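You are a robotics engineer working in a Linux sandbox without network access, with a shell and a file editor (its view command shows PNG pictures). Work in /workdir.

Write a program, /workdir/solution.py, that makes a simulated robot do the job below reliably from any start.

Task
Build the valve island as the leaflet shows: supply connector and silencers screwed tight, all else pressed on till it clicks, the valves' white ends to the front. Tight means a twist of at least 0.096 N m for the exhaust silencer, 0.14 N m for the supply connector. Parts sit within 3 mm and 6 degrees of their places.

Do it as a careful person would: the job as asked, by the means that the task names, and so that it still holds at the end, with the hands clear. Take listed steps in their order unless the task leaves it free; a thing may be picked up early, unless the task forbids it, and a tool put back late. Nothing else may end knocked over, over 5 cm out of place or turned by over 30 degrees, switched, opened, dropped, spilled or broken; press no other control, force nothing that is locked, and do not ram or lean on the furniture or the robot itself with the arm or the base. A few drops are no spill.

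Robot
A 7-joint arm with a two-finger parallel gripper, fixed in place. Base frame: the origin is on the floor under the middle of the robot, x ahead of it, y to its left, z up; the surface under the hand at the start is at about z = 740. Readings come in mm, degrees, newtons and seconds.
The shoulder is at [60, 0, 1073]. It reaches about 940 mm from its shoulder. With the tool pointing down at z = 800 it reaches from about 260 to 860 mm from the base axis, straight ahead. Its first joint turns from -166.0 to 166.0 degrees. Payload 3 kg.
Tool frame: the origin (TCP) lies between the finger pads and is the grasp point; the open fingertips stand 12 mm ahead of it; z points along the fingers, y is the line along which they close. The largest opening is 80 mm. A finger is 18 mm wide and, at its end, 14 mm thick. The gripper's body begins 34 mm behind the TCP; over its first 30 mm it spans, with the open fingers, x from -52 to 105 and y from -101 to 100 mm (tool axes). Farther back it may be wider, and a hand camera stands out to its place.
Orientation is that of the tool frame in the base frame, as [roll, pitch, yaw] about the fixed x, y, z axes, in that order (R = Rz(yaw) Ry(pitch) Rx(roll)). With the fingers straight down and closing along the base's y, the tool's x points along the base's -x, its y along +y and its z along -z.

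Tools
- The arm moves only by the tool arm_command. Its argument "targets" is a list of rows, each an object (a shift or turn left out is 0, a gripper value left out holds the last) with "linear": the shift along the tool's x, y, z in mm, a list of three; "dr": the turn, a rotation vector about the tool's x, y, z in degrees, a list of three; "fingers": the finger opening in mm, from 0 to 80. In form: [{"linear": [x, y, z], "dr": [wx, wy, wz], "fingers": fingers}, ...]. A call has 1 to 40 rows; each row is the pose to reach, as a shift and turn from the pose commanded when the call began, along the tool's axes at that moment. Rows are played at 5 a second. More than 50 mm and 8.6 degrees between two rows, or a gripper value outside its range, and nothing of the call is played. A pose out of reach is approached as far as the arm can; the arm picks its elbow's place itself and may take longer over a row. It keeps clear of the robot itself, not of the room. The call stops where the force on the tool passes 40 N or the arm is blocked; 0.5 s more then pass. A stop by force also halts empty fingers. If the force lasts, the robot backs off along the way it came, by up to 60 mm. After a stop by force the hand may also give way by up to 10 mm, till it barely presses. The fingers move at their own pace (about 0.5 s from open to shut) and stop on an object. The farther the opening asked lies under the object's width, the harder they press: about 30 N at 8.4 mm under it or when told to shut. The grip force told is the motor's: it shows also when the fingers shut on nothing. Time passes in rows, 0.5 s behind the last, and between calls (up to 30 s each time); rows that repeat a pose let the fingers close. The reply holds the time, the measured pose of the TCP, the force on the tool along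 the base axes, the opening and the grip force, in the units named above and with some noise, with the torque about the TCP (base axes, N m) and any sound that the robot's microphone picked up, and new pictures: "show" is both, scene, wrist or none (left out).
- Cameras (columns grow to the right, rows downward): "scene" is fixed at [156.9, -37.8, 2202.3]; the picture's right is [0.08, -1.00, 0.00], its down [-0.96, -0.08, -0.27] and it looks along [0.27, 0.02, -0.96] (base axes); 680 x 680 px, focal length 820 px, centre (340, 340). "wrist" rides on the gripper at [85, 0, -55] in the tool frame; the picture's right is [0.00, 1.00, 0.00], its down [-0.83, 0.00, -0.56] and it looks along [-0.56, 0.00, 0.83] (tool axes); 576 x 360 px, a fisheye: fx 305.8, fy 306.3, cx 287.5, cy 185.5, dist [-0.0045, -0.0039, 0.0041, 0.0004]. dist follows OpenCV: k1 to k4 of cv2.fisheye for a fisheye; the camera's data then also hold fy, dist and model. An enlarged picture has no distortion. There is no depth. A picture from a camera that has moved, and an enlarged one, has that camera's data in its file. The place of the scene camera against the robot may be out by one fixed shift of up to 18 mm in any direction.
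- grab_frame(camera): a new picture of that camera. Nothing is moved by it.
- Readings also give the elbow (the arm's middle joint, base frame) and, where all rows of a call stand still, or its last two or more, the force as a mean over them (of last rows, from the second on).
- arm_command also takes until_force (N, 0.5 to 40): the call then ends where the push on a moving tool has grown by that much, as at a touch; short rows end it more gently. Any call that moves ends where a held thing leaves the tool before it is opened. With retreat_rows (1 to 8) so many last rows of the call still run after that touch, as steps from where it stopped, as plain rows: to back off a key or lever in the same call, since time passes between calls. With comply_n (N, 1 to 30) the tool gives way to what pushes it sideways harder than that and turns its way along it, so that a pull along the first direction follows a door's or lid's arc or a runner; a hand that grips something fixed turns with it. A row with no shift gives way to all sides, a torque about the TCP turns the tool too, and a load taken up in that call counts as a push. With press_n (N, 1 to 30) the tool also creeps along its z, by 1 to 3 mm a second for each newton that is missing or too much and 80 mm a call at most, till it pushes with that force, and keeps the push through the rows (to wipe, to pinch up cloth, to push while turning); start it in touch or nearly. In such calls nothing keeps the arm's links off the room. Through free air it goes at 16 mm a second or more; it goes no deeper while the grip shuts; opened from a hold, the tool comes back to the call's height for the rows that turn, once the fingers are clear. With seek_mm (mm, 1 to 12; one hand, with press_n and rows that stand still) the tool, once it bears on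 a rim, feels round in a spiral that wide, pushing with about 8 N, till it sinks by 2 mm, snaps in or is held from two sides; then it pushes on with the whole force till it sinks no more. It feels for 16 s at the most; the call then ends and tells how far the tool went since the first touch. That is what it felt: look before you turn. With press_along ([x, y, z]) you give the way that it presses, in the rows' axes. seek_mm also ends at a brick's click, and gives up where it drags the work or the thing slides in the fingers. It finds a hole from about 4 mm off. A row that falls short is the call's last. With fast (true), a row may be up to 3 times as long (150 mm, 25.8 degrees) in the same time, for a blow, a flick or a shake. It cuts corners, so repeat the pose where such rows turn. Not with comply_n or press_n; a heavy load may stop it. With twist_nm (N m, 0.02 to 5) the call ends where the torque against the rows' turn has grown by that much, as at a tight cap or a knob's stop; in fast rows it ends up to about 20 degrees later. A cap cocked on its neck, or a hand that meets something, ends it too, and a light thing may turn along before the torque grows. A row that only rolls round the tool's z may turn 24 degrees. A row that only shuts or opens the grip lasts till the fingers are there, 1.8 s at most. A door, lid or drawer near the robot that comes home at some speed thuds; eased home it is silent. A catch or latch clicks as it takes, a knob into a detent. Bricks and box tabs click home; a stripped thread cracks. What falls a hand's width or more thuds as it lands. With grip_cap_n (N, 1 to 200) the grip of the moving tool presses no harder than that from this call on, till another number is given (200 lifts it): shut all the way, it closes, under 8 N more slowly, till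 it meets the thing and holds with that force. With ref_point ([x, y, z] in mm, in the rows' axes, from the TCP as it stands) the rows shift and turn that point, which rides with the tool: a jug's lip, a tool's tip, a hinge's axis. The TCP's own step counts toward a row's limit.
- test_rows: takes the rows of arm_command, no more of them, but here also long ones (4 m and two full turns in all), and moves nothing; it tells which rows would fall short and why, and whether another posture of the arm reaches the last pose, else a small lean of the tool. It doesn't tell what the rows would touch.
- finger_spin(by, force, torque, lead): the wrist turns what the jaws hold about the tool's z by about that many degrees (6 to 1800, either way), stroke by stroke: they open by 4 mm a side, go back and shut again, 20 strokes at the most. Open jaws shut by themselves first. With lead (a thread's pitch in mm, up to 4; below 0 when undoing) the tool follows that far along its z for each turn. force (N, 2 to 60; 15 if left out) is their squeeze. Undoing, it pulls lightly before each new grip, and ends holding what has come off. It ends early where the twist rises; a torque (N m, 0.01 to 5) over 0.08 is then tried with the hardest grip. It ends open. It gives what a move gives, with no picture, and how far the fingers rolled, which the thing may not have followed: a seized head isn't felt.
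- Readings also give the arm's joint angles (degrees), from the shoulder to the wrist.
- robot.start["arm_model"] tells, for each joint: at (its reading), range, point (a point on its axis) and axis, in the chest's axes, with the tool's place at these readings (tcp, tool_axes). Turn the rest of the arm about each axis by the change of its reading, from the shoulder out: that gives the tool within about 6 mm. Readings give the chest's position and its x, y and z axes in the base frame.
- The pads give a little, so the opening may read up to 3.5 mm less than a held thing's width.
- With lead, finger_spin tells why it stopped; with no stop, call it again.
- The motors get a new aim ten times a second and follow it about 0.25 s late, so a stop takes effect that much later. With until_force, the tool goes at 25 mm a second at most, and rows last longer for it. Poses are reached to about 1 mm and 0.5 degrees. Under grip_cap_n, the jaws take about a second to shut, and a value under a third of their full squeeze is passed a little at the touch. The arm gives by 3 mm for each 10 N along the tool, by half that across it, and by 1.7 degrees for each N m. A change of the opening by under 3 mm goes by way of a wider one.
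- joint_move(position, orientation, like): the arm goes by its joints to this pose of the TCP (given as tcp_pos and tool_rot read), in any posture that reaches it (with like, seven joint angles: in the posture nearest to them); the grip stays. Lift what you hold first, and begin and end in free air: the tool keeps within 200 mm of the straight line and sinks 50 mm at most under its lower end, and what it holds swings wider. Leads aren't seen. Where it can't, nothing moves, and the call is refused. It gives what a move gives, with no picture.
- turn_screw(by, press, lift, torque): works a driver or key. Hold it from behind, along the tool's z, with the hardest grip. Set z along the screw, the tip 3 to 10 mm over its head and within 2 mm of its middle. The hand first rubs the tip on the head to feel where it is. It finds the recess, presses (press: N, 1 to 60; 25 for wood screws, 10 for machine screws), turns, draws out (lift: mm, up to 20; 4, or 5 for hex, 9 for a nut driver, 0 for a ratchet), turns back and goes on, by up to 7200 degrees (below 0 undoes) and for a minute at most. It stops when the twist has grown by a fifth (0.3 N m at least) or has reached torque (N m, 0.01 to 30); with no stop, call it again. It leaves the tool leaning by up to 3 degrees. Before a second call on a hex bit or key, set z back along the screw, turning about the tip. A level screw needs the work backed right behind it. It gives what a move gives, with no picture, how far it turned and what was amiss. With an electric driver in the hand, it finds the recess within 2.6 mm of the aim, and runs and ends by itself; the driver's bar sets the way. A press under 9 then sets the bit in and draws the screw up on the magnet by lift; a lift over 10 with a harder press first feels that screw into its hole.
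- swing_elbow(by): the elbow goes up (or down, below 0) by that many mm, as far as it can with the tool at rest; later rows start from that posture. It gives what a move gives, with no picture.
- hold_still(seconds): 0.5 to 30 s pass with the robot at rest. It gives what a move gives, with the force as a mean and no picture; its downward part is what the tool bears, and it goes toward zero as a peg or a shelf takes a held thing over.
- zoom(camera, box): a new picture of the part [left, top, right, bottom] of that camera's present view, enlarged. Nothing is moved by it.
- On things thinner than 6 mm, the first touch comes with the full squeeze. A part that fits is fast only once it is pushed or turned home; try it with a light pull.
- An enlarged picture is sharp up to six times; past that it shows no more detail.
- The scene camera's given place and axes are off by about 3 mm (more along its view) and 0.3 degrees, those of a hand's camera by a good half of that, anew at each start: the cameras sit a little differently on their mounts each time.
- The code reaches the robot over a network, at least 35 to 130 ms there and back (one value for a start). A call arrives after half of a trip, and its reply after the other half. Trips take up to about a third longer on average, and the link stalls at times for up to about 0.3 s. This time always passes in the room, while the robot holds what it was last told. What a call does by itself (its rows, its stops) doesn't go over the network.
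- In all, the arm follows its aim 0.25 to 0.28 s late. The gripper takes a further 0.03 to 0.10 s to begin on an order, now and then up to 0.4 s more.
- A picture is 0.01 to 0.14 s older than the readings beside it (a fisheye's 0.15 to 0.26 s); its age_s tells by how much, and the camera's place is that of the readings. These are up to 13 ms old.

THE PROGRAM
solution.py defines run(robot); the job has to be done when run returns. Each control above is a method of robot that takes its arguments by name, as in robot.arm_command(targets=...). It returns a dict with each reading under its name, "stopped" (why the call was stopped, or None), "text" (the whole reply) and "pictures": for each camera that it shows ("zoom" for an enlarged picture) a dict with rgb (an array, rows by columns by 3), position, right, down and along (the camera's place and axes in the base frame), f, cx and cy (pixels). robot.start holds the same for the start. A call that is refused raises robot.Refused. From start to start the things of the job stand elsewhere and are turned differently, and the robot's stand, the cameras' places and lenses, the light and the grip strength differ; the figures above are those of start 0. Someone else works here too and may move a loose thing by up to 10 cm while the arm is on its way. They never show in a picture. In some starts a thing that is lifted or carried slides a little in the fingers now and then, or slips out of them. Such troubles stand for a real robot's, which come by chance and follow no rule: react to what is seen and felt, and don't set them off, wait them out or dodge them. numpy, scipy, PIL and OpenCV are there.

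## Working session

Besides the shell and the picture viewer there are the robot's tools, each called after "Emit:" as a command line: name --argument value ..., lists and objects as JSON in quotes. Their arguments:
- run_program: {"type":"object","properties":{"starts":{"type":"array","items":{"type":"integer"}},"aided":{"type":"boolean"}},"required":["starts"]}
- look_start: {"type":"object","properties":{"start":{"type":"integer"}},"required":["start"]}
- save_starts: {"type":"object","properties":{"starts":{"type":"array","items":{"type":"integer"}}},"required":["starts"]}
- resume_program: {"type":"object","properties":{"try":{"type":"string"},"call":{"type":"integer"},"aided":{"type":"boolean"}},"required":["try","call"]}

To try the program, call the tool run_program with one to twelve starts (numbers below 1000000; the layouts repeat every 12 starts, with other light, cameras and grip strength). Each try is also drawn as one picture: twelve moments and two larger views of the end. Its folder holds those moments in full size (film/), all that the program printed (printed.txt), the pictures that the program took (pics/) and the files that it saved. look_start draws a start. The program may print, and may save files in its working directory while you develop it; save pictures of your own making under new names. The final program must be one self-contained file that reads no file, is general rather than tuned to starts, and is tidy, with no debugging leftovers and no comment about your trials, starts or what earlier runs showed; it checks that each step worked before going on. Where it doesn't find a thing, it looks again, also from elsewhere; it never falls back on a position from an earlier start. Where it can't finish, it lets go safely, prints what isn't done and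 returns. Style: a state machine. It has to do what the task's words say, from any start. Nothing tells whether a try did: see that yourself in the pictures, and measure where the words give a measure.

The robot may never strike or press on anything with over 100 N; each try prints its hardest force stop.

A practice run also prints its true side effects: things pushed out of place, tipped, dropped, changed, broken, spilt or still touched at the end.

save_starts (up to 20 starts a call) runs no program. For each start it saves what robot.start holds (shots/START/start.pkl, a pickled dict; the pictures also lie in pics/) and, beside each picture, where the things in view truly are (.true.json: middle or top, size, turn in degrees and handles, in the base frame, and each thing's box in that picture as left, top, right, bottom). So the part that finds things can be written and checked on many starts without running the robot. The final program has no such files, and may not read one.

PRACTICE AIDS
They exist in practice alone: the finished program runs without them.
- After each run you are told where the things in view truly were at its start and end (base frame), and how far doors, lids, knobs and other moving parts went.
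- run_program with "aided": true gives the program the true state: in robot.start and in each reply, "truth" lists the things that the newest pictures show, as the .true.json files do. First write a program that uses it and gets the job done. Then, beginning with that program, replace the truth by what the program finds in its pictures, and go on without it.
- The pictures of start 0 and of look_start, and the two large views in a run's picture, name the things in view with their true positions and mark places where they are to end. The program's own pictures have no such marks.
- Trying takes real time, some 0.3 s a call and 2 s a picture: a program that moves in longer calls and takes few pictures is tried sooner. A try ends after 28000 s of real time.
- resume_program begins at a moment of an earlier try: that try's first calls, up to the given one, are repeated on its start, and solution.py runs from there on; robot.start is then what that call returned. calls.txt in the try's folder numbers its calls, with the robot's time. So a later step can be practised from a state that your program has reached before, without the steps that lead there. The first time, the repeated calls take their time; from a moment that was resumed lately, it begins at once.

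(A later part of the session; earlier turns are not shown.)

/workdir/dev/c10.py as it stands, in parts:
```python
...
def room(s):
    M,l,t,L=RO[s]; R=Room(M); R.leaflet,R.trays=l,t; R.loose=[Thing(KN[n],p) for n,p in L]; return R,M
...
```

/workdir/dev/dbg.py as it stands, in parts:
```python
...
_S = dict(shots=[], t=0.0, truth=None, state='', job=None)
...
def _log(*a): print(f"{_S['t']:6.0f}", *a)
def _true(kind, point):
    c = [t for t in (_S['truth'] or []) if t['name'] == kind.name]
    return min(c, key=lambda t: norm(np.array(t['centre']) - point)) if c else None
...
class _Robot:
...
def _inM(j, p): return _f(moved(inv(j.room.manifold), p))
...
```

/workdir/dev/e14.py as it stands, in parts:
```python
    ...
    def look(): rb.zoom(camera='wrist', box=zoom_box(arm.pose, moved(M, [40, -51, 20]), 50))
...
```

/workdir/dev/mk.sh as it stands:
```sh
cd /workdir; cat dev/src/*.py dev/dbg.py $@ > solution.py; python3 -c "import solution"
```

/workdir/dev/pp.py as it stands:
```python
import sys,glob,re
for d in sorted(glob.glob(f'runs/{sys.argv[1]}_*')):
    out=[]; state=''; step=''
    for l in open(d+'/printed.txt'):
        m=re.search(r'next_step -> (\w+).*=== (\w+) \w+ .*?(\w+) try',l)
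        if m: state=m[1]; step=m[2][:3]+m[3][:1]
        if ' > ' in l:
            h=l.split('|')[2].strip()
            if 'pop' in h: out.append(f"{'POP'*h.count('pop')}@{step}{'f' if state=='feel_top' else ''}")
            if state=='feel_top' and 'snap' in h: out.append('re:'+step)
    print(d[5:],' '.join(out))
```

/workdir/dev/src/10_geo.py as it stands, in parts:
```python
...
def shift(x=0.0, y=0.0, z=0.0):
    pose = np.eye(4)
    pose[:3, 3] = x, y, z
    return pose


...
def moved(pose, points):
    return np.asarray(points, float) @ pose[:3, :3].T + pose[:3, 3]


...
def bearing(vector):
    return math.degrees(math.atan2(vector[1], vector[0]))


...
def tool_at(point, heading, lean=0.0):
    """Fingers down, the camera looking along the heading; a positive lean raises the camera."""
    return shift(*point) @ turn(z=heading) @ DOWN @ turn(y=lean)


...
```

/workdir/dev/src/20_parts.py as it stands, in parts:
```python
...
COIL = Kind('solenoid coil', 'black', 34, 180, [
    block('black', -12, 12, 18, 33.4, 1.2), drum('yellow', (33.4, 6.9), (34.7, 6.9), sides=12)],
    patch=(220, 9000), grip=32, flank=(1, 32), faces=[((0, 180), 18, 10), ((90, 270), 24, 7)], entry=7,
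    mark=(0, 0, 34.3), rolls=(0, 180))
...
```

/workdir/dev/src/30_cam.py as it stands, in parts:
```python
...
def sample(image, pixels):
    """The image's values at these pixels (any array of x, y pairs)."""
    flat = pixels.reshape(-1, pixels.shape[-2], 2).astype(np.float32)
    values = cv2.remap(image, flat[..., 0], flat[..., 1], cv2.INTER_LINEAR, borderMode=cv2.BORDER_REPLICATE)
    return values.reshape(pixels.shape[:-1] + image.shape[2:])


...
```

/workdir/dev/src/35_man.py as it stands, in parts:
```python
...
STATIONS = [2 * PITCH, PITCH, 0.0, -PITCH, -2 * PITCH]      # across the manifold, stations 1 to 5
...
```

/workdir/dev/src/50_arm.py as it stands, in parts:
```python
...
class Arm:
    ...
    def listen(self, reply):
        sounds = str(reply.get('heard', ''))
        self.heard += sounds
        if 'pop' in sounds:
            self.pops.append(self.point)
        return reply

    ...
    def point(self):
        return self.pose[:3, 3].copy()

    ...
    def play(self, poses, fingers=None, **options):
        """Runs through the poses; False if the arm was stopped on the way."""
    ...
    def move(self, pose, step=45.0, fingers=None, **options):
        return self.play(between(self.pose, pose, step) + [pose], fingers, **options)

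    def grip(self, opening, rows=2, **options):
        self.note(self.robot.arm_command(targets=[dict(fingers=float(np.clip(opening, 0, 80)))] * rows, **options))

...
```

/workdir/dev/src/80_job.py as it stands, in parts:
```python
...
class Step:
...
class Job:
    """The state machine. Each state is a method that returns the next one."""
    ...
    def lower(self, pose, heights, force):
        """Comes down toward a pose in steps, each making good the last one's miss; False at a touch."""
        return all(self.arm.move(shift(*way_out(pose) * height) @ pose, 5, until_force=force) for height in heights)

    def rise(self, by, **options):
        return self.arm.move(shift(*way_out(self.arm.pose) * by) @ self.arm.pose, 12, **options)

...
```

Emit:
run_program --starts '[84,85,86,87,88,89]' --aided true

```text
start 84: the program ran to its end; ended at 897 s after 641 calls; force stops 0; side effects: none; picture: runs/024_start84/film.png
truly, at the start (base frame, mm): double valve middle [569.0, 340.0, 764.0], turned -90.0 degrees; single valve middle [569.0, 382.0, 761.0], turned 90.0 degrees; blanking cover middle [635.0, 501.0, 749.0], turned -101.0 degrees; single valve middle [569.0, 256.0, 761.0], turned -90.0 degrees; double valve middle [569.0, 298.0, 764.0], turned 90.0 degrees; solenoid coil middle [790.0, 355.0, 757.0], turned -60.0 degrees; hose fitting middle [735.0, -387.0, 755.0], turned 63.0 degrees; solenoid coil middle [514.0, 96.0, 757.0], turned 28.0 degrees; hose fitting middle [706.0, -323.0, 755.0], turned -131.0 degrees; solenoid coil middle [477.0, 160.0, 757.0], turned -6.0 degrees; hose fitting middle [736.0, -262.0, 755.0], turned -33.0 degrees; solenoid coil middle [484.0, -84.0, 757.0], turned -1.0 degrees; hose fitting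 middle [686.0, -31.0, 755.0], turned 142.0 degrees; exhaust silencer middle [555.0, -221.0, 771.0], turned -70.0 degrees; exhaust silencer middle [576.0, -277.0, 771.0], turned -70.0 degrees; supply connector middle [611.0, -485.0, 760.0], turned -3.0 degrees
truly, at the end (base frame, mm): double valve middle [569.0, 340.0, 764.0], turned -90.0 degrees; single valve middle [569.0, 382.0, 761.0], turned 90.0 degrees; blanking cover middle [635.0, 501.0, 749.0], turned -101.0 degrees; single valve middle [569.0, 256.0, 761.0], turned -90.0 degrees; double valve middle [569.0, 298.0, 764.0], turned 90.0 degrees; solenoid coil middle [790.0, 355.0, 757.0], turned -60.0 degrees; hose fitting middle [735.0, -387.0, 755.0], turned 63.0 degrees; solenoid coil middle [514.0, 96.0, 757.0], turned 28.0 degrees; hose fitting middle [706.0, -323.0, 755.0], turned -131.0 degrees; solenoid coil middle [477.0, 160.0, 757.0], turned -6.0 degrees; hose fitting middle [736.0, -262.0, 755.0], turned -33.0 degrees; solenoid coil middle [626.0, -44.0, 787.0], turned -90.0 degrees; hose fitting middle [686.0, -31.0, 755.0], turned 142.0 degrees; exhaust silencer middle [555.0, -221.0, 771.0], turned -70.0 degrees; exhaust silencer middle [576.0, -277.0, 771.0], turned -70.0 degrees; supply connector middle [611.0, -485.0, 760.0], turned -3.0 degrees
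.2 F[-0.9, 0.3, 0.2] up -
   126 VAR 32 dy -0.4 - - -  | P12 - z-0.2 F[-0.1, 0.0, 0.8] up -
   126 VAR 33 dy -0.1 - - -  | P12 - z-0.1 F[0.3, -0.8, 0.7] up -
   126 VAR    check PULL grip - -0.3 0.2pop -0.2 0.2 -0.1 0.2 -0.2 -0.3 push snap -
   126 VAR 34 dy -0.1 - pop -  | P12 snap z-0.2 F[-2.3, -0.7, 0.2] up -
   126 VAR 35 dy 0.4 - - -  | P12 - z-0.2 F[-0.1, 0.1, 0.0] up -
   126 VAR 36 dy -0.2 - - - [40.0, -33.7, 16.4] t0 y-90.0 | P12 - z-0.3 F[0.2, 0.6, 0.6] up -
   126 VAR 37 dy -0.1 - - -  | P12 - z-0.4 F[-0.6, -0.1, 1.2] up -
   126 VAR 38 dy 0.4 - - -  | P12 - z-0.3 F[-1.4, 0.4, 5.3] up -
   126 VAR 39 dy -0.5 - - -  | P12 - z-0.4 F[0.8, 0.1, -0.3] up -
   126 VAR 40 dy 0.1 - - -  | P12 - z-0.3 F[-0.5, -0.8, 3.1] up -
   126 VAR 41 dy -0.2 - - -  | P12 - z-0.1 F[-0.0, -0.1, 0.7] up -
   126 VAR 42 dy 0.2 - - - [40.0, -33.7, 16.4] t0 y-90.0 | P12 - z-0.2 F[0.8, -0.1, 0.1] up -
   126 VAR 43 dy -0.1 - - -  | P12 - z-0.4 F[-0.1, -0.1, 0.1] up -
   126 VAR 44 dy -0.2 - - -  | P12 - z-0.4 F[-0.6, 0.4, 0.9] up -
   126 VAR 45 dy 0.1 - - -  | P12 - z-0.3 F[-0.4, 0.0, 0.5] up -

start 85: the program ran to its end; ended at 914 s after 623 calls; force stops 0; side effects: none; picture: runs/024_start85/film.png
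truly, at the start (base frame, mm): double valve middle [608.0, 427.0, 764.0], turned -89.0 degrees; single valve middle [589.0, 484.0, 763.0], turned 148.0 degrees; blanking cover middle [457.0, 296.0, 749.0], turned 47.0 degrees; single valve middle [621.0, 310.0, 761.0], turned -98.0 degrees; double valve middle [609.0, 385.0, 764.0], turned 91.0 degrees; solenoid coil middle [715.0, 169.0, 757.0], turned 63.0 degrees; hose fitting middle [501.0, -111.0, 755.0], turned 112.0 degrees; solenoid coil middle [347.0, 58.0, 757.0], turned -118.0 degrees; hose fitting middle [498.0, 46.0, 755.0], turned -146.0 degrees; solenoid coil middle [327.0, 291.0, 757.0], turned 36.0 degrees; hose fitting middle [512.0, -176.0, 755.0], turned 109.0 degrees; solenoid coil middle [705.0, 83.0, 757.0], turned -127.0 degrees; hose fitting middle [602.0, -397.0, 755.0], turned -48.0 degrees; exhaust silencer middle [598.0, -120.0, 767.0], turned 142.0 degrees; exhaust silencer middle [613.0, -248.0, 771.0], turned -90.0 degrees; supply connector middle [613.0, -308.0, 768.0], turned -90.0 degrees
truly, at the end (base frame, mm): double valve middle [608.0, 427.0, 764.0], turned -89.0 degrees; single valve middle [589.0, 484.0, 763.0], turned 148.0 degrees; blanking cover middle [457.0, 296.0, 749.0], turned 47.0 degrees; single valve middle [621.0, 310.0, 761.0], turned -98.0 degrees; double valve middle [609.0, 385.0, 764.0], turned 91.0 degrees; solenoid coil middle [715.0, 169.0, 757.0], turned 63.0 degrees; hose fitting middle [501.0, -111.0, 755.0], turned 112.0 degrees; hose fitting middle [498.0, 46.0, 755.0], turned -146.0 degrees; solenoid coil middle [327.0, 291.0, 757.0], turned 36.0 degrees; hose fitting middle [512.0, -176.0, 755.0], turned 109.0 degrees; solenoid coil middle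 [626.0, 6.0, 787.0], turned 90.0 degrees; hose fitting middle [602.0, -397.0, 755.0], turned -48.0 degrees; exhaust silencer middle [598.0, -120.0, 767.0], turned 142.0 degrees; exhaust silencer middle [613.0, -248.0, 771.0], turned -90.0 degrees; supply connector middle [613.0, -308.0, 768.0], turned -90.0 degrees; leaflet middle [852.0, -35.0, 873.0], turned -89.0 degrees
P12 - z0.0 F[0.0, -0.6, 1.6] up -
   101 VAR 32 dy -0.3 - - -  | P12 - z0.3 F[-1.1, 0.9, 0.3] up -
   101 VAR 33 dy -0.5 - - -  | P12 - z0.1 F[-0.5, 0.9, 2.4] up -
   101 VAR    check PULL grip - -0.2 0.1pop 0.1 -0.5 -0.7 -0.1 -0.7 -0.6 push snap -
   101 VAR 34 dy -0.4 - - -  | P12 - z0.1 F[-0.1, -0.3, 1.7] up -
   101 VAR 35 dy -0.4 - - pop  | P12 snap z0.1 F[-0.3, -0.5, 0.6] up -
   101 VAR 36 dy -0.2 - - - [39.9, -33.7, 16.7] t0 y90.0 | P12 - z0.3 F[-0.2, -0.2, 0.1] up -
   101 VAR 37 dy 0.0 - - -  | P12 - z0.2 F[-0.6, 0.1, 1.2] up -
   101 VAR 38 dy -0.4 - - -  | P12 - z0.1 F[-0.0, 0.6, 0.5] up -
   101 VAR 39 dy 0.1 - - -  | P12 - z0.2 F[-0.3, 0.3, 0.6] up -
   101 VAR 40 dy 0.4 - - -  | P12 - z0.2 F[-0.7, -0.3, 1.6] up -
   101 VAR 41 dy -0.4 - - -  | P12 - z0.0 F[-0.1, -0.0, 0.4] up -
   101 VAR 42 dy 0.1 - - - [39.9, -33.7, 16.7] t0 y90.0 | P12 - z0.0 F[-0.8, 0.2, 0.3] up -
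   101 VAR 43 dy -0.3 - - -  | P12 - z0.0 F[-1.7, 0.5, 2.5] up -
   101 VAR 44 dy 0.4 - - pop  | P12 snap z0.2 F[-0.2, 1.0, 1.1] up -
   101 VAR 45 dy -0.5 - - -  | P12 - z0.2 F[-0.2, -0.1, 1.6] up -

start 86: the program ran to its end; ended at 912 s after 640 calls; force stops 0; side effects: none; picture: runs/024_start86/film.png
truly, at the start (base frame, mm): double valve middle [226.0, 767.0, 764.0], turned 168.0 degrees; single valve middle [60.0, 772.0, 756.0], turned -81.0 degrees; blanking cover middle [387.0, 633.0, 749.0], turned -35.0 degrees; single valve middle [301.0, 680.0, 761.0], turned -47.0 degrees; double valve middle [273.0, 711.0, 764.0], turned 133.0 degrees; solenoid coil middle [149.0, 704.0, 757.0], turned 133.0 degrees; hose fitting middle [572.0, 211.0, 755.0], turned 98.0 degrees; solenoid coil middle [218.0, 608.0, 757.0], turned -55.0 degrees; hose fitting middle [785.0, 339.0, 755.0], turned -100.0 degrees; solenoid coil middle [510.0, 578.0, 757.0], turned -28.0 degrees; hose fitting middle [668.0, 435.0, 755.0], turned -164.0 degrees; solenoid coil middle [414.0, 364.0, 757.0], turned 142.0 degrees; hose fitting middle [849.0, 257.0, 755.0], turned 56.0 degrees; exhaust silencer middle [672.0, 336.0, 771.0], turned -45.0 degrees; exhaust silencer middle [715.0, 293.0, 771.0], turned -45.0 degrees; supply connector middle [757.0, 251.0, 768.0], turned -45.0 degrees
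truly, at the end (base frame, mm): double valve middle [226.0, 767.0, 764.0], turned 168.0 degrees; single valve middle [60.0, 772.0, 756.0], turned -81.0 degrees; blanking cover middle [387.0, 633.0, 749.0], turned -35.0 degrees; single valve middle [301.0, 680.0, 761.0], turned -47.0 degrees; double valve middle [273.0, 711.0, 764.0], turned 133.0 degrees; solenoid coil middle [149.0, 704.0, 757.0], turned 133.0 degrees; hose fitting middle [572.0, 211.0, 755.0], turned 98.0 degrees; solenoid coil middle [218.0, 608.0, 757.0], turned -55.0 degrees; hose fitting middle [785.0, 339.0, 755.0], turned -100.0 degrees; solenoid coil middle [544.0, 482.0, 787.0], turned -45.0 degrees; hose fitting middle [668.0, 435.0, 755.0], turned -164.0 degrees; solenoid coil middle [414.0, 364.0, 757.0], turned 142.0 degrees; hose fitting middle [849.0, 257.0, 755.0], turned 56.0 degrees; exhaust silencer middle [672.0, 336.0, 771.0], turned -45.0 degrees; exhaust silencer middle [715.0, 293.0, 771.0], turned -45.0 degrees; supply connector middle [757.0, 251.0, 768.0], turned -45.0 degrees
-  | P12 - z0.2 F[-0.4, 0.6, -0.1] up -
    90 VAR 32 dy 0.5 - - -  | P12 - z0.2 F[-0.7, 0.8, 1.1] up -
    90 VAR 33 dy -0.0 - - -  | P12 - z0.0 F[-0.8, -0.3, 2.5] up -
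    90 VAR    check PULL grip - -0.4 0.5pop -0.1 -0.2 -0.4 -0.8 -0.2 -0.2 push snap -
    90 VAR 34 dy -0.5 - - -  | P12 - z0.0 F[-0.6, 0.0, 0.3] up -
    90 VAR 35 dy 0.4 - - -  | P12 - z0.1 F[-0.5, -0.4, 1.1] up -
    90 VAR 36 dy -0.1 - - - [39.3, -33.7, 16.7] t0 y-45.0 | P12 - z0.0 F[0.0, 0.3, 1.0] up -
    90 VAR 37 dy 0.2 - - -  | P12 - z0.1 F[-1.3, -0.3, 1.4] up -
    90 VAR 38 dy 0.1 - - -  | P12 - z0.1 F[-0.1, 0.4, 0.3] up -
    90 VAR 39 dy 0.3 - - -  | P12 - z0.0 F[-0.5, -0.4, 0.1] up -
    90 VAR 40 dy 0.3 - - -  | P12 - z0.1 F[-1.3, 0.0, 0.8] up -
    90 VAR 41 dy -0.1 - - -  | P12 - z0.2 F[-1.3, 0.4, 1.5] up -
    90 VAR 42 dy 0.2 - - pop [39.3, -33.7, 16.7] t0 y-45.0 | P12 snap z0.1 F[-1.0, 0.7, 0.4] up -
    90 VAR 43 dy -0.4 - - -  | P12 - z0.0 F[0.4, -0.3, 1.0] up -
    90 VAR 44 dy 0.3 - - -  | P12 - z-0.1 F[-0.5, 0.2, 0.8] up -
    90 VAR 45 dy -0.0 - - -  | P12 - z0.1 F[-1.0, -0.4, 1.8] up -

start 87: the program ran to its end; ended at 923 s after 627 calls; force stops 0; side effects: none; picture: runs/024_start87/film.png
truly, at the start (base frame, mm): double valve middle [249.0, 706.0, 764.0], turned -45.0 degrees; single valve middle [208.0, 746.0, 761.0], turned 135.0 degrees; blanking cover middle [289.0, 483.0, 749.0], turned 145.0 degrees; single valve middle [308.0, 647.0, 761.0], turned -45.0 degrees; double valve middle [279.0, 677.0, 764.0], turned 135.0 degrees; solenoid coil middle [604.0, 608.0, 757.0], turned 34.0 degrees; hose fitting middle [639.0, 182.0, 755.0], turned 75.0 degrees; solenoid coil middle [532.0, 651.0, 757.0], turned -174.0 degrees; hose fitting middle [770.0, 333.0, 755.0], turned -156.0 degrees; solenoid coil middle [355.0, 334.0, 757.0], turned -61.0 degrees; hose fitting middle [434.0, 373.0, 755.0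], turned 31.0 degrees; solenoid coil middle [464.0, 627.0, 757.0], turned 24.0 degrees; hose fitting middle [775.0, 58.0, 755.0], turned -59.0 degrees; exhaust silencer middle [708.0, 301.0, 771.0], turned -45.0 degrees; exhaust silencer middle [750.0, 258.0, 771.0], turned -45.0 degrees; supply connector middle [793.0, 216.0, 768.0], turned -45.0 degrees
truly, at the end (base frame, mm): double valve middle [249.0, 706.0, 764.0], turned -45.0 degrees; single valve middle [208.0, 746.0, 761.0], turned 135.0 degrees; blanking cover middle [289.0, 483.0, 749.0], turned 145.0 degrees; single valve middle [308.0, 647.0, 761.0], turned -45.0 degrees; double valve middle [279.0, 677.0, 764.0], turned 135.0 degrees; solenoid coil middle [604.0, 608.0, 757.0], turned 34.0 degrees; hose fitting middle [639.0, 182.0, 755.0], turned 75.0 degrees; solenoid coil middle [580.0, 447.0, 787.0], turned 135.0 degrees; hose fitting middle [770.0, 333.0, 755.0], turned -156.0 degrees; hose fitting middle [434.0, 373.0, 755.0], turned 31.0 degrees; solenoid coil middle [464.0, 627.0, 757.0], turned 24.0 degrees; hose fitting middle [775.0, 58.0, 755.0], turned -59.0 degrees; exhaust silencer middle [708.0, 301.0, 771.0], turned -45.0 degrees; exhaust silencer middle [750.0, 258.0, 771.0], turned -45.0 degrees; supply connector middle [793.0, 216.0, 768.0], turned -45.0 degrees; fittings tray middle [732.0, 240.0, 749.0], turned -45.0 degrees
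 P12 - z0.2 F[-0.6, -0.8, -0.5] up -
   103 VAR 32 dy 0.2 - - -  | P12 - z0.2 F[-0.8, 0.5, 2.1] up -
   103 VAR 33 dy -0.2 - - -  | P12 - z0.3 F[-0.6, 0.1, 0.7] up -
   103 VAR    check PULL grip - 0.1 -0.2pop 0.1 0.1 -0.2 -0.6 -0.2 -0.4 push snap -
   103 VAR 34 dy -0.4 - pop -  | P12 snap z0.2 F[0.3, 0.8, 0.7] up -
   103 VAR 35 dy -0.1 - - pop  | P12 snap z0.1 F[0.6, 0.5, -0.2] up -
   103 VAR 36 dy -0.2 - - - [40.2, -34.1, 16.8] t0 y135.0 | P12 - z0.1 F[-0.5, 1.2, 0.7] up -
   103 VAR 37 dy 0.4 - - -  | P12 - z0.1 F[0.4, 0.1, 0.4] up -
   103 VAR 38 dy 0.2 - - -  | P12 - z0.4 F[-0.5, -0.2, 1.7] up -
   103 VAR 39 dy -0.4 - - -  | P12 - z0.2 F[-0.3, 0.6, 1.5] up -
   103 VAR 40 dy -0.4 - - -  | P12 - z0.2 F[0.3, -1.0, 0.8] up -
   103 VAR 41 dy 0.4 - - -  | P12 - z0.2 F[0.4, 0.4, 0.9] up -
   103 VAR 42 dy -0.5 - - - [40.2, -34.1, 16.8] t0 y135.0 | P12 - z0.2 F[-0.1, 1.1, 1.1] up -
   103 VAR 43 dy 0.5 - - -  | P12 - z0.2 F[-0.3, -0.4, 0.3] up -
   103 VAR 44 dy 0.0 - - -  | P12 - z0.3 F[-0.4, 0.4, 0.9] up -
   103 VAR 45 dy 0.3 - - pop  | P12 snap z0.2 F[-0.1, 0.2, 0.4] up -

start 88: the program ran to its end; ended at 896 s after 637 calls; force stops 0; side effects: none; picture: runs/024_start88/film.png
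truly, at the start (base frame, mm): double valve middle [569.0, 340.0, 764.0], turned -90.0 degrees; single valve middle [569.0, 382.0, 761.0], turned 90.0 degrees; blanking cover middle [498.0, 209.0, 749.0], turned 27.0 degrees; single valve middle [562.0, 207.0, 763.0], turned -16.0 degrees; double valve middle [562.0, 274.0, 764.0], turned 73.0 degrees; solenoid coil middle [377.0, 33.0, 757.0], turned -55.0 degrees; hose fitting middle [675.0, -233.0, 755.0], turned -179.0 degrees; solenoid coil middle [433.0, 306.0, 757.0], turned 60.0 degrees; hose fitting middle [675.0, -98.0, 755.0], turned -179.0 degrees; solenoid coil middle [756.0, 159.0, 757.0], turned 131.0 degrees; hose fitting middle [453.0, 14.0, 755.0], turned -56.0 degrees; solenoid coil middle [695.0, 358.0, 757.0], turned -105.0 degrees; hose fitting middle [386.0, -174.0, 755.0], turned -88.0 degrees; exhaust silencer middle [613.0, -238.0, 771.0], turned -90.0 degrees; exhaust silencer middle [613.0, -298.0, 771.0], turned -90.0 degrees; supply connector middle [735.0, -400.0, 760.0], turned -43.0 degrees
truly, at the end (base frame, mm): double valve middle [569.0, 340.0, 764.0], turned -90.0 degrees; single valve middle [569.0, 382.0, 761.0], turned 90.0 degrees; blanking cover middle [498.0, 209.0, 749.0], turned 27.0 degrees; single valve middle [562.0, 207.0, 763.0], turned -16.0 degrees; double valve middle [562.0, 274.0, 764.0], turned 73.0 degrees; solenoid coil middle [626.0, -44.0, 787.0], turned -90.0 degrees; hose fitting middle [675.0, -233.0, 755.0], turned -179.0 degrees; solenoid coil middle [433.0, 306.0, 757.0], turned 60.0 degrees; hose fitting middle [675.0, -98.0, 755.0], turned -179.0 degrees; solenoid coil middle [721.0, 228.0, 757.0], turned 132.0 degrees; hose fitting middle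 [453.0, 14.0, 755.0], turned -56.0 degrees; solenoid coil middle [695.0, 358.0, 757.0], turned -105.0 degrees; exhaust silencer middle [613.0, -238.0, 771.0], turned -90.0 degrees; exhaust silencer middle [613.0, -298.0, 771.0], turned -90.0 degrees; supply connector middle [735.0, -400.0, 760.0], turned -43.0 degrees; leaflet middle [836.0, -111.0, 873.0], turned -83.0 degrees
z0.2 F[0.3, 0.2, 0.1] up -
   126 VAR 32 dy -0.4 - - pop  | P12 snap z0.2 F[0.6, 1.3, 1.5] up -
   126 VAR 33 dy -0.2 - - -  | P12 - z0.3 F[-2.5, -0.3, 1.1] up -
   126 VAR    check PULL grip - 0.4 -2.5 0.3pop 0.2 -0.2 -0.5 -0.4 -0.7 push snap -
   126 VAR 34 dy -0.3 - pop -  | P12 snap z0.2 F[0.2, 0.5, 0.9] up -
   126 VAR 35 dy -0.4 - - -  | P12 - z0.4 F[-1.1, -0.1, 0.0] up -
   126 VAR 36 dy 0.1 - - - [41.2, -34.3, 16.8] t0 y-90.0 | P12 - z0.2 F[-0.8, 1.2, 1.7] up -
   126 VAR 37 dy 0.2 - - -  | P12 - z0.1 F[-0.9, 0.2, 1.0] up -
   126 VAR 38 dy 0.4 - - pop  | P12 snap z0.2 F[-0.6, -0.0, 1.6] up -
   126 VAR 39 dy 0.4 - - -  | P12 - z0.4 F[-2.3, 0.6, 2.1] up -
   126 VAR 40 dy 0.5 - - -  | P12 - z0.2 F[-0.3, 0.3, 0.8] up -
   126 VAR 41 dy 0.2 - - -  | P12 - z0.2 F[-0.2, 0.5, 0.4] up -
   126 VAR 42 dy 0.2 - pop - [41.2, -34.3, 16.8] t0 y-90.0 | P12 snap z0.2 F[-0.2, 0.8, 0.1] up -
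   126 VAR 43 dy 0.3 - - pop  | P12 snap z0.2 F[-0.8, 0.2, 1.1] up -
   126 VAR 44 dy -0.2 - - -  | P12 - z0.5 F[-1.0, 0.3, 0.1] up -
   126 VAR 45 dy 0.3 - - -  | P12 - z0.1 F[-2.1, 1.0, 5.2] up -

start 89: the program ran to its end; ended at 887 s after 622 calls; force stops 0; side effects: none; picture: runs/024_start89/film.png
truly, at the start (base frame, mm): double valve middle [569.0, 290.0, 764.0], turned -90.0 degrees; single valve middle [571.0, 391.0, 756.0], turned 77.0 degrees; blanking cover middle [750.0, 244.0, 749.0], turned -137.0 degrees; single valve middle [569.0, 206.0, 761.0], turned -90.0 degrees; double valve middle [586.0, 251.0, 764.0], turned -108.0 degrees; solenoid coil middle [465.0, 256.0, 757.0], turned -120.0 degrees; hose fitting middle [526.0, -500.0, 755.0], turned 176.0 degrees; solenoid coil middle [482.0, -12.0, 757.0], turned 3.0 degrees; hose fitting middle [456.0, -85.0, 755.0], turned 166.0 degrees; solenoid coil middle [697.0, 88.0, 757.0], turned -90.0 degrees; hose fitting middle [771.0, -306.0, 755.0], turned -150.0 degrees; solenoid coil middle [599.0, 157.0, 762.0], turned -90.0 degrees; hose fitting middle [704.0, -384.0, 755.0], turned 33.0 degrees; exhaust silencer middle [617.0, -297.0, 771.0], turned -94.0 degrees; exhaust silencer middle [612.0, -357.0, 771.0], turned -94.0 degrees; supply connector middle [608.0, -417.0, 768.0], turned -94.0 degrees
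truly, at the end (base frame, mm): double valve middle [569.0, 290.0, 764.0], turned -90.0 degrees; single valve middle [571.0, 391.0, 756.0], turned 77.0 degrees; blanking cover middle [750.0, 244.0, 749.0], turned -137.0 degrees; single valve middle [569.0, 206.0, 761.0], turned -90.0 degrees; double valve middle [586.0, 251.0, 764.0], turned -108.0 degrees; solenoid coil middle [465.0, 256.0, 757.0], turned -120.0 degrees; hose fitting middle [526.0, -500.0, 755.0], turned 176.0 degrees; solenoid coil middle [626.0, -94.0, 787.0], turned -90.0 degrees; hose fitting middle [456.0, -85.0, 755.0], turned 166.0 degrees; solenoid coil middle [697.0, 88.0, 757.0], turned -90.0 degrees; hose fitting middle [771.0, -306.0, 755.0], turned -150.0 degrees; solenoid coil middle [599.0, 157.0, 762.0], turned -90.0 degrees; hose fitting middle [704.0, -384.0, 755.0], turned 33.0 degrees; exhaust silencer middle [617.0, -297.0, 771.0], turned -94.0 degrees; exhaust silencer middle [612.0, -357.0, 771.0], turned -94.0 degrees; supply connector middle [608.0, -417.0, 768.0], turned -94.0 degrees
P12 - z0.1 F[-0.0, -0.1, 0.9] up -
    89 VAR 32 dy -0.4 - - -  | P12 - z0.0 F[-1.3, -0.3, 0.7] up -
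    89 VAR 33 dy 0.3 - - -  | P12 - z0.0 F[-1.5, 0.2, 1.8] up -
    89 VAR    check PULL grip - -0.1 -5.2 -0.1pop -0.2 -0.3 -0.0 0.0 -0.3 push snap -
    89 VAR 34 dy -0.0 - pop -  | P12 snap z0.1 F[0.5, 0.3, 0.9] up -
    89 VAR 35 dy -0.2 - pop -  | P12 snap z0.2 F[-0.7, 0.2, 2.8] up -
    89 VAR 36 dy -0.2 - - - [39.9, -33.8, 16.7] t0 y-90.0 | P12 - z0.2 F[-1.2, -1.1, 0.6] up -
    89 VAR 37 dy -0.1 - - -  | P12 - z0.2 F[-0.5, 0.7, 0.9] up -
    89 VAR 38 dy 0.0 - - -  | P12 - z0.0 F[0.3, -0.7, 0.6] up -
    89 VAR 39 dy 0.1 - - -  | P12 - z0.2 F[0.3, -0.4, 0.2] up -
    89 VAR 40 dy 0.5 - - -  | P12 - z0.1 F[0.4, -1.0, 2.0] up -
    89 VAR 41 dy -0.3 - - -  | P12 - z0.1 F[0.3, 0.8, 0.5] up -
    89 VAR 42 dy -0.2 - - - [39.9, -33.8, 16.7] t0 y-90.0 | P12 - z0.3 F[-2.1, -0.1, 1.8] up -
    89 VAR 43 dy 0.1 - - -  | P12 - z0.1 F[-1.1, 1.1, 1.8] up -
    89 VAR 44 dy 0.3 - - -  | P12 - z0.1 F[-0.3, -0.2, 1.3] up -
    89 VAR 45 dy -0.5 - - -  | P12 - z0.0 F[-0.7, -0.4, 0.5] up -
```

```bash
cd /workdir; cat runs/024_*/printed.txt | grep "VAR [0-9]" | awk '{print $6,$7,$8, ($0 ~ /P12 snap/)?"snap":"nosnap"}' | sort | uniq -c; grep -B1 -A4 "ODD" runs/024_*/printed.txt | cut -c1-200 | head -50; grep -h check runs/024_*/printed.txt | cut -c15-120
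```

```text
    228 - - - nosnap
     24 - - pop snap
     18 - pop - snap
      4 snap - - nosnap
      2 snap - pop snap
runs/024_start86/printed.txt-    90 VAR 17 dy -0.3 - - -  | P12 pop z0.0 F[0.2, -0.2, 0.6] up -
runs/024_start86/printed.txt:    90 VAR  ODD [40.0, -34.4, 16.7] t0 y-45.0
runs/024_start86/printed.txt-    90 VAR    PULL grip - 0.1 0.6 0.2 -0.7 -0.3 -0.3 -0.0 -0.4 push snap -
runs/024_start86/printed.txt-    90 VAR 18 dy -0.3 - pop - [40.0, -33.0, 16.7] t0 y-45.0 | P12 snap z0.1 F[0.1, 0.4, 2.1] up -
runs/024_start86/printed.txt-    90 VAR    check PULL grip - 0.0 -1.0pop -0.5 -0.0 -0.7 -0.4 0.1 -0.1 push snap -
runs/024_start86/printed.txt-    90 VAR 19 dy 0.2 - pop -  | P12 snap z0.1 F[0.6, 0.2, 0.6] up -
check PULL grip - -2.3 -0.0pop -0.2 -0.3 -0.7 -0.2 -0.3 -0.3 push snap -
check PULL grip - 0.2pop -0.2 -0.1 -0.2 -0.2 -0.1 0.3 -0.4 push snap -
check PULL grip - -0.3 0.2pop -0.2 0.2 -0.1 0.2 -0.2 -0.3 push snap -
check PULL grip - 0.5 -0.7pop -0.3 -0.4 0.1 -0.6 -0.5 -0.3 push snap -
check PULL grip - 0.2 -0.1pop -0.3 -0.3 -0.3 0.1 -0.2 -0.1 push snap -
check PULL grip - -0.2 0.1pop 0.1 -0.5 -0.7 -0.1 -0.7 -0.6 push snap -
check PULL grip - -0.5 0.9pop -0.1 -0.1 -0.1 0.1 -0.2 -0.2 push snap -
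check PULL grip - 0.0 -1.0pop -0.5 -0.0 -0.7 -0.4 0.1 -0.1 push snap -
check PULL grip - -0.4 0.5pop -0.1 -0.2 -0.4 -0.8 -0.2 -0.2 push snap -
check PULL grip - -0.1pop 1.2snap -2.2 -0.9pop -0.5 -0.2 -0.2 0.1 push snap -
check PULL grip - 0.2 -4.5 -0.1pop -0.3 -0.1 -0.4 -0.1 -0.5 push snap -
check PULL grip - 0.1 -0.2pop 0.1 0.1 -0.2 -0.6 -0.2 -0.4 push snap -
check PULL grip - 0.6 -0.1pop -0.1 -0.3 -0.1 -0.6 0.1 -0.5 push snap -
check PULL grip - -0.2 0.4pop -0.3 -0.2 -0.2 -0.7 -0.6 -0.1 push snap -
check PULL grip - 0.4 -2.5 0.3pop 0.2 -0.2 -0.5 -0.4 -0.7 push snap -
check PULL grip - -0.3pop 2.4 0.9 -1.7 -0.9 0.2 -0.5 -0.2 push snap -
check PULL grip - 0.3pop 0.3 -0.2 -0.1 -0.1 -0.6 -0.2 -0.4 push snap -
check PULL grip - -0.1 -5.2 -0.1pop -0.2 -0.3 -0.0 0.0 -0.3 push snap -
```

```bash
cd /workdir; for d in runs/019_* runs/018_*; do echo -n "$d: "; grep ' > ' $d/printed.txt | awk -F'|' '{h=$3; s+=gsub(/snap/,"",h); p+=gsub(/pop/,"",h)} END {printf "%d-%d=%d; ", s, p, s-p}'; done; echo; cat runs/01[89]_*/printed.txt | grep ' > ' | awk -F'|' '{print $3}' | sort | uniq -c
cat > dev/e16.py <<'EOF'

def run(robot):
    import random
    j = Job(_Robot(robot)); _S['job'] = j; R = robot; arm = j.arm
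    j.steps = [Step(COIL, f'station {n}', (40, STATIONS[n - 1], 0)) for n in (4, 5)]
    COIL.faces = COIL.faces[:1]; Job.TRIES = 6
    random.seed(str(robot.start['tcp_pos']) + str(robot.start['wrist_force']))
    j.inspect = lambda: None
    net = [0]; listen = arm.listen
    def count(reply):
        h = str(reply.get('heard', '')); net[0] += h.count('snap') - h.count('pop'); return listen(reply)
    arm.listen = count
    try:
        j.run()
        arm.robot = robot
        M = j.room.manifold; H = bearing(M[:3, 0])
        tops = {n: tool_at(moved(M, [40, STATIONS[n - 1], 46]), H + 90) for n in (4, 5)}; own = tool_at(moved(M, [40, -68, 32]), H)
        def heard():
            h = arm.heard; arm.heard = ''; return h.replace(' ', '') or '-'
        def truth(n):
            j.look(tops[n][:3, 3], 50); t = _true(COIL, tops[n][:3, 3]); return f"{_inM(j, t['centre'])} t{t['tilt']} y{t['yaw']}"
        def press(n, force, how=''):
            top = tops[n]
            arm.move(shift(z=25) @ top, 20, fingers=0); j.lower(top, (14, 5), 4); arm.move(shift(z=-12) @ top, 1.2, until_force=force)
            out = f"P{n}/{force}{how} {heard()} z{arm.point[2] - top[2, 3]:.1f}"
            p = arm.pose
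            if how == 'w':
                arm.play([p @ shift(x, y, 0) for x, y in ((0, 0), (0, 0), (1, 0), (0, 1), (-1, 0), (0, -1), (1, 0), (0, 1), (-1, 0), (0, -1), (0, 0), (0, 0))], press_n=10)
            if how == 'h': arm.play([p] * 8, press_n=14)
            out += f" {heard()} F{arm.force[2]:.0f}"
            j.rise(25); return out + f" up {heard()}"
        heard(); _log('VAR net', net[0])
        for i in range(30):
            arm.move(shift(z=40) @ own, 20, fingers=17.5); arm.move(shift(z=24) @ own, 20, fingers=19.4); j.lower(own, (18, 8, 0), 7); arm.grip(0, 3); a = heard()
            base = arm.pose
            arm.move(shift(z=8) @ base, 4); arm.move(shift(random.gauss(0, .3), random.gauss(0, .3), -4) @ base, 1.2, until_force=12); b = heard()
            if arm.force[2] > 2: j.rise(0.2 * arm.force[2])
            var = random.choice('AAB')
            if var == 'B': arm.play([arm.pose] * 3, comply_n=1); arm.grip(arm.gap + 3.4, 3)
            else: arm.grip(19.7, 3)
            c = heard(); j.rise(35); d = heard(); out = []
            for args in [(4, 12), (5, 12)] + random.sample([(4, 12), (4, 25), (4, 12, 'h'), (4, 12, 'w')], 4) + [(5, 12), (5, 25), (5, 12, 'w')]:
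                if net[0] >= 2: break
                if len(out) == 2: out.append(f'ODD {truth(4)} {truth(5)}')
                out.append(press(*args))
            _log('VAR', i, a, b, var, c, d, '|', ' | '.join(out), 'net', net[0])
            if net[0] != 2: _log('VAR STUCK'); net[0] = 2
    finally:
        print('\n' * 3 + ' ' * 1400)
EOF
sh dev/mk.sh dev/e16.py
```

```text
runs/019_start100: 15-2=13; runs/019_start101: 16-3=13; runs/019_start102: 15-2=13; runs/019_start103: 16-3=13; runs/019_start104: 16-3=13; runs/019_start105: 17-4=13; runs/019_start106: 16-3=13; runs/019_start107: 15-2=13; runs/019_start108: 15-2=13; runs/019_start109: 15-2=13; runs/019_start110: 16-3=13; runs/019_start111: 16-4=12; runs/018_start72: 16-3=13; runs/018_start73: 15-2=13; runs/018_start74: 14-2=12; runs/018_start75: 15-2=13; runs/018_start76: 15-2=13; runs/018_start77: 15-2=13; runs/018_start78: 16-3=13; runs/018_start79: 17-4=13; runs/018_start80: 14-2=12; runs/018_start81: 17-4=13; runs/018_start82: 16-3=13; runs/018_start83: 16-3=13; 
    912   
     59  pop 
      3  pop, pop 
    374  snap 
      4  thud 
```

```bash
cd /workdir; python3 dev/pp.py 018 | grep -E "74|80"; grep -n "pop" runs/018_start80/printed.txt | cut -c1-170
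```

```text
018_start74 POP@sol2 re:sol1 POP@sol5
018_start80 POP@sol2 re:sol1 POP@sol5 re:sol4
398:  1496    > arm_ {} |  | pop | p [496.1, 459.5, 802.4] F [-1.6, -0.6, 0.1] T [0.0, -0.01, 0.02] gap 20.0 
440:  1618    > arm_ {} |  | pop | p [568.4, 387.5, 802.2] F [0.2, 0.1, -0.2] T [-0.02, 0.0, -0.01] gap 19.8 
```

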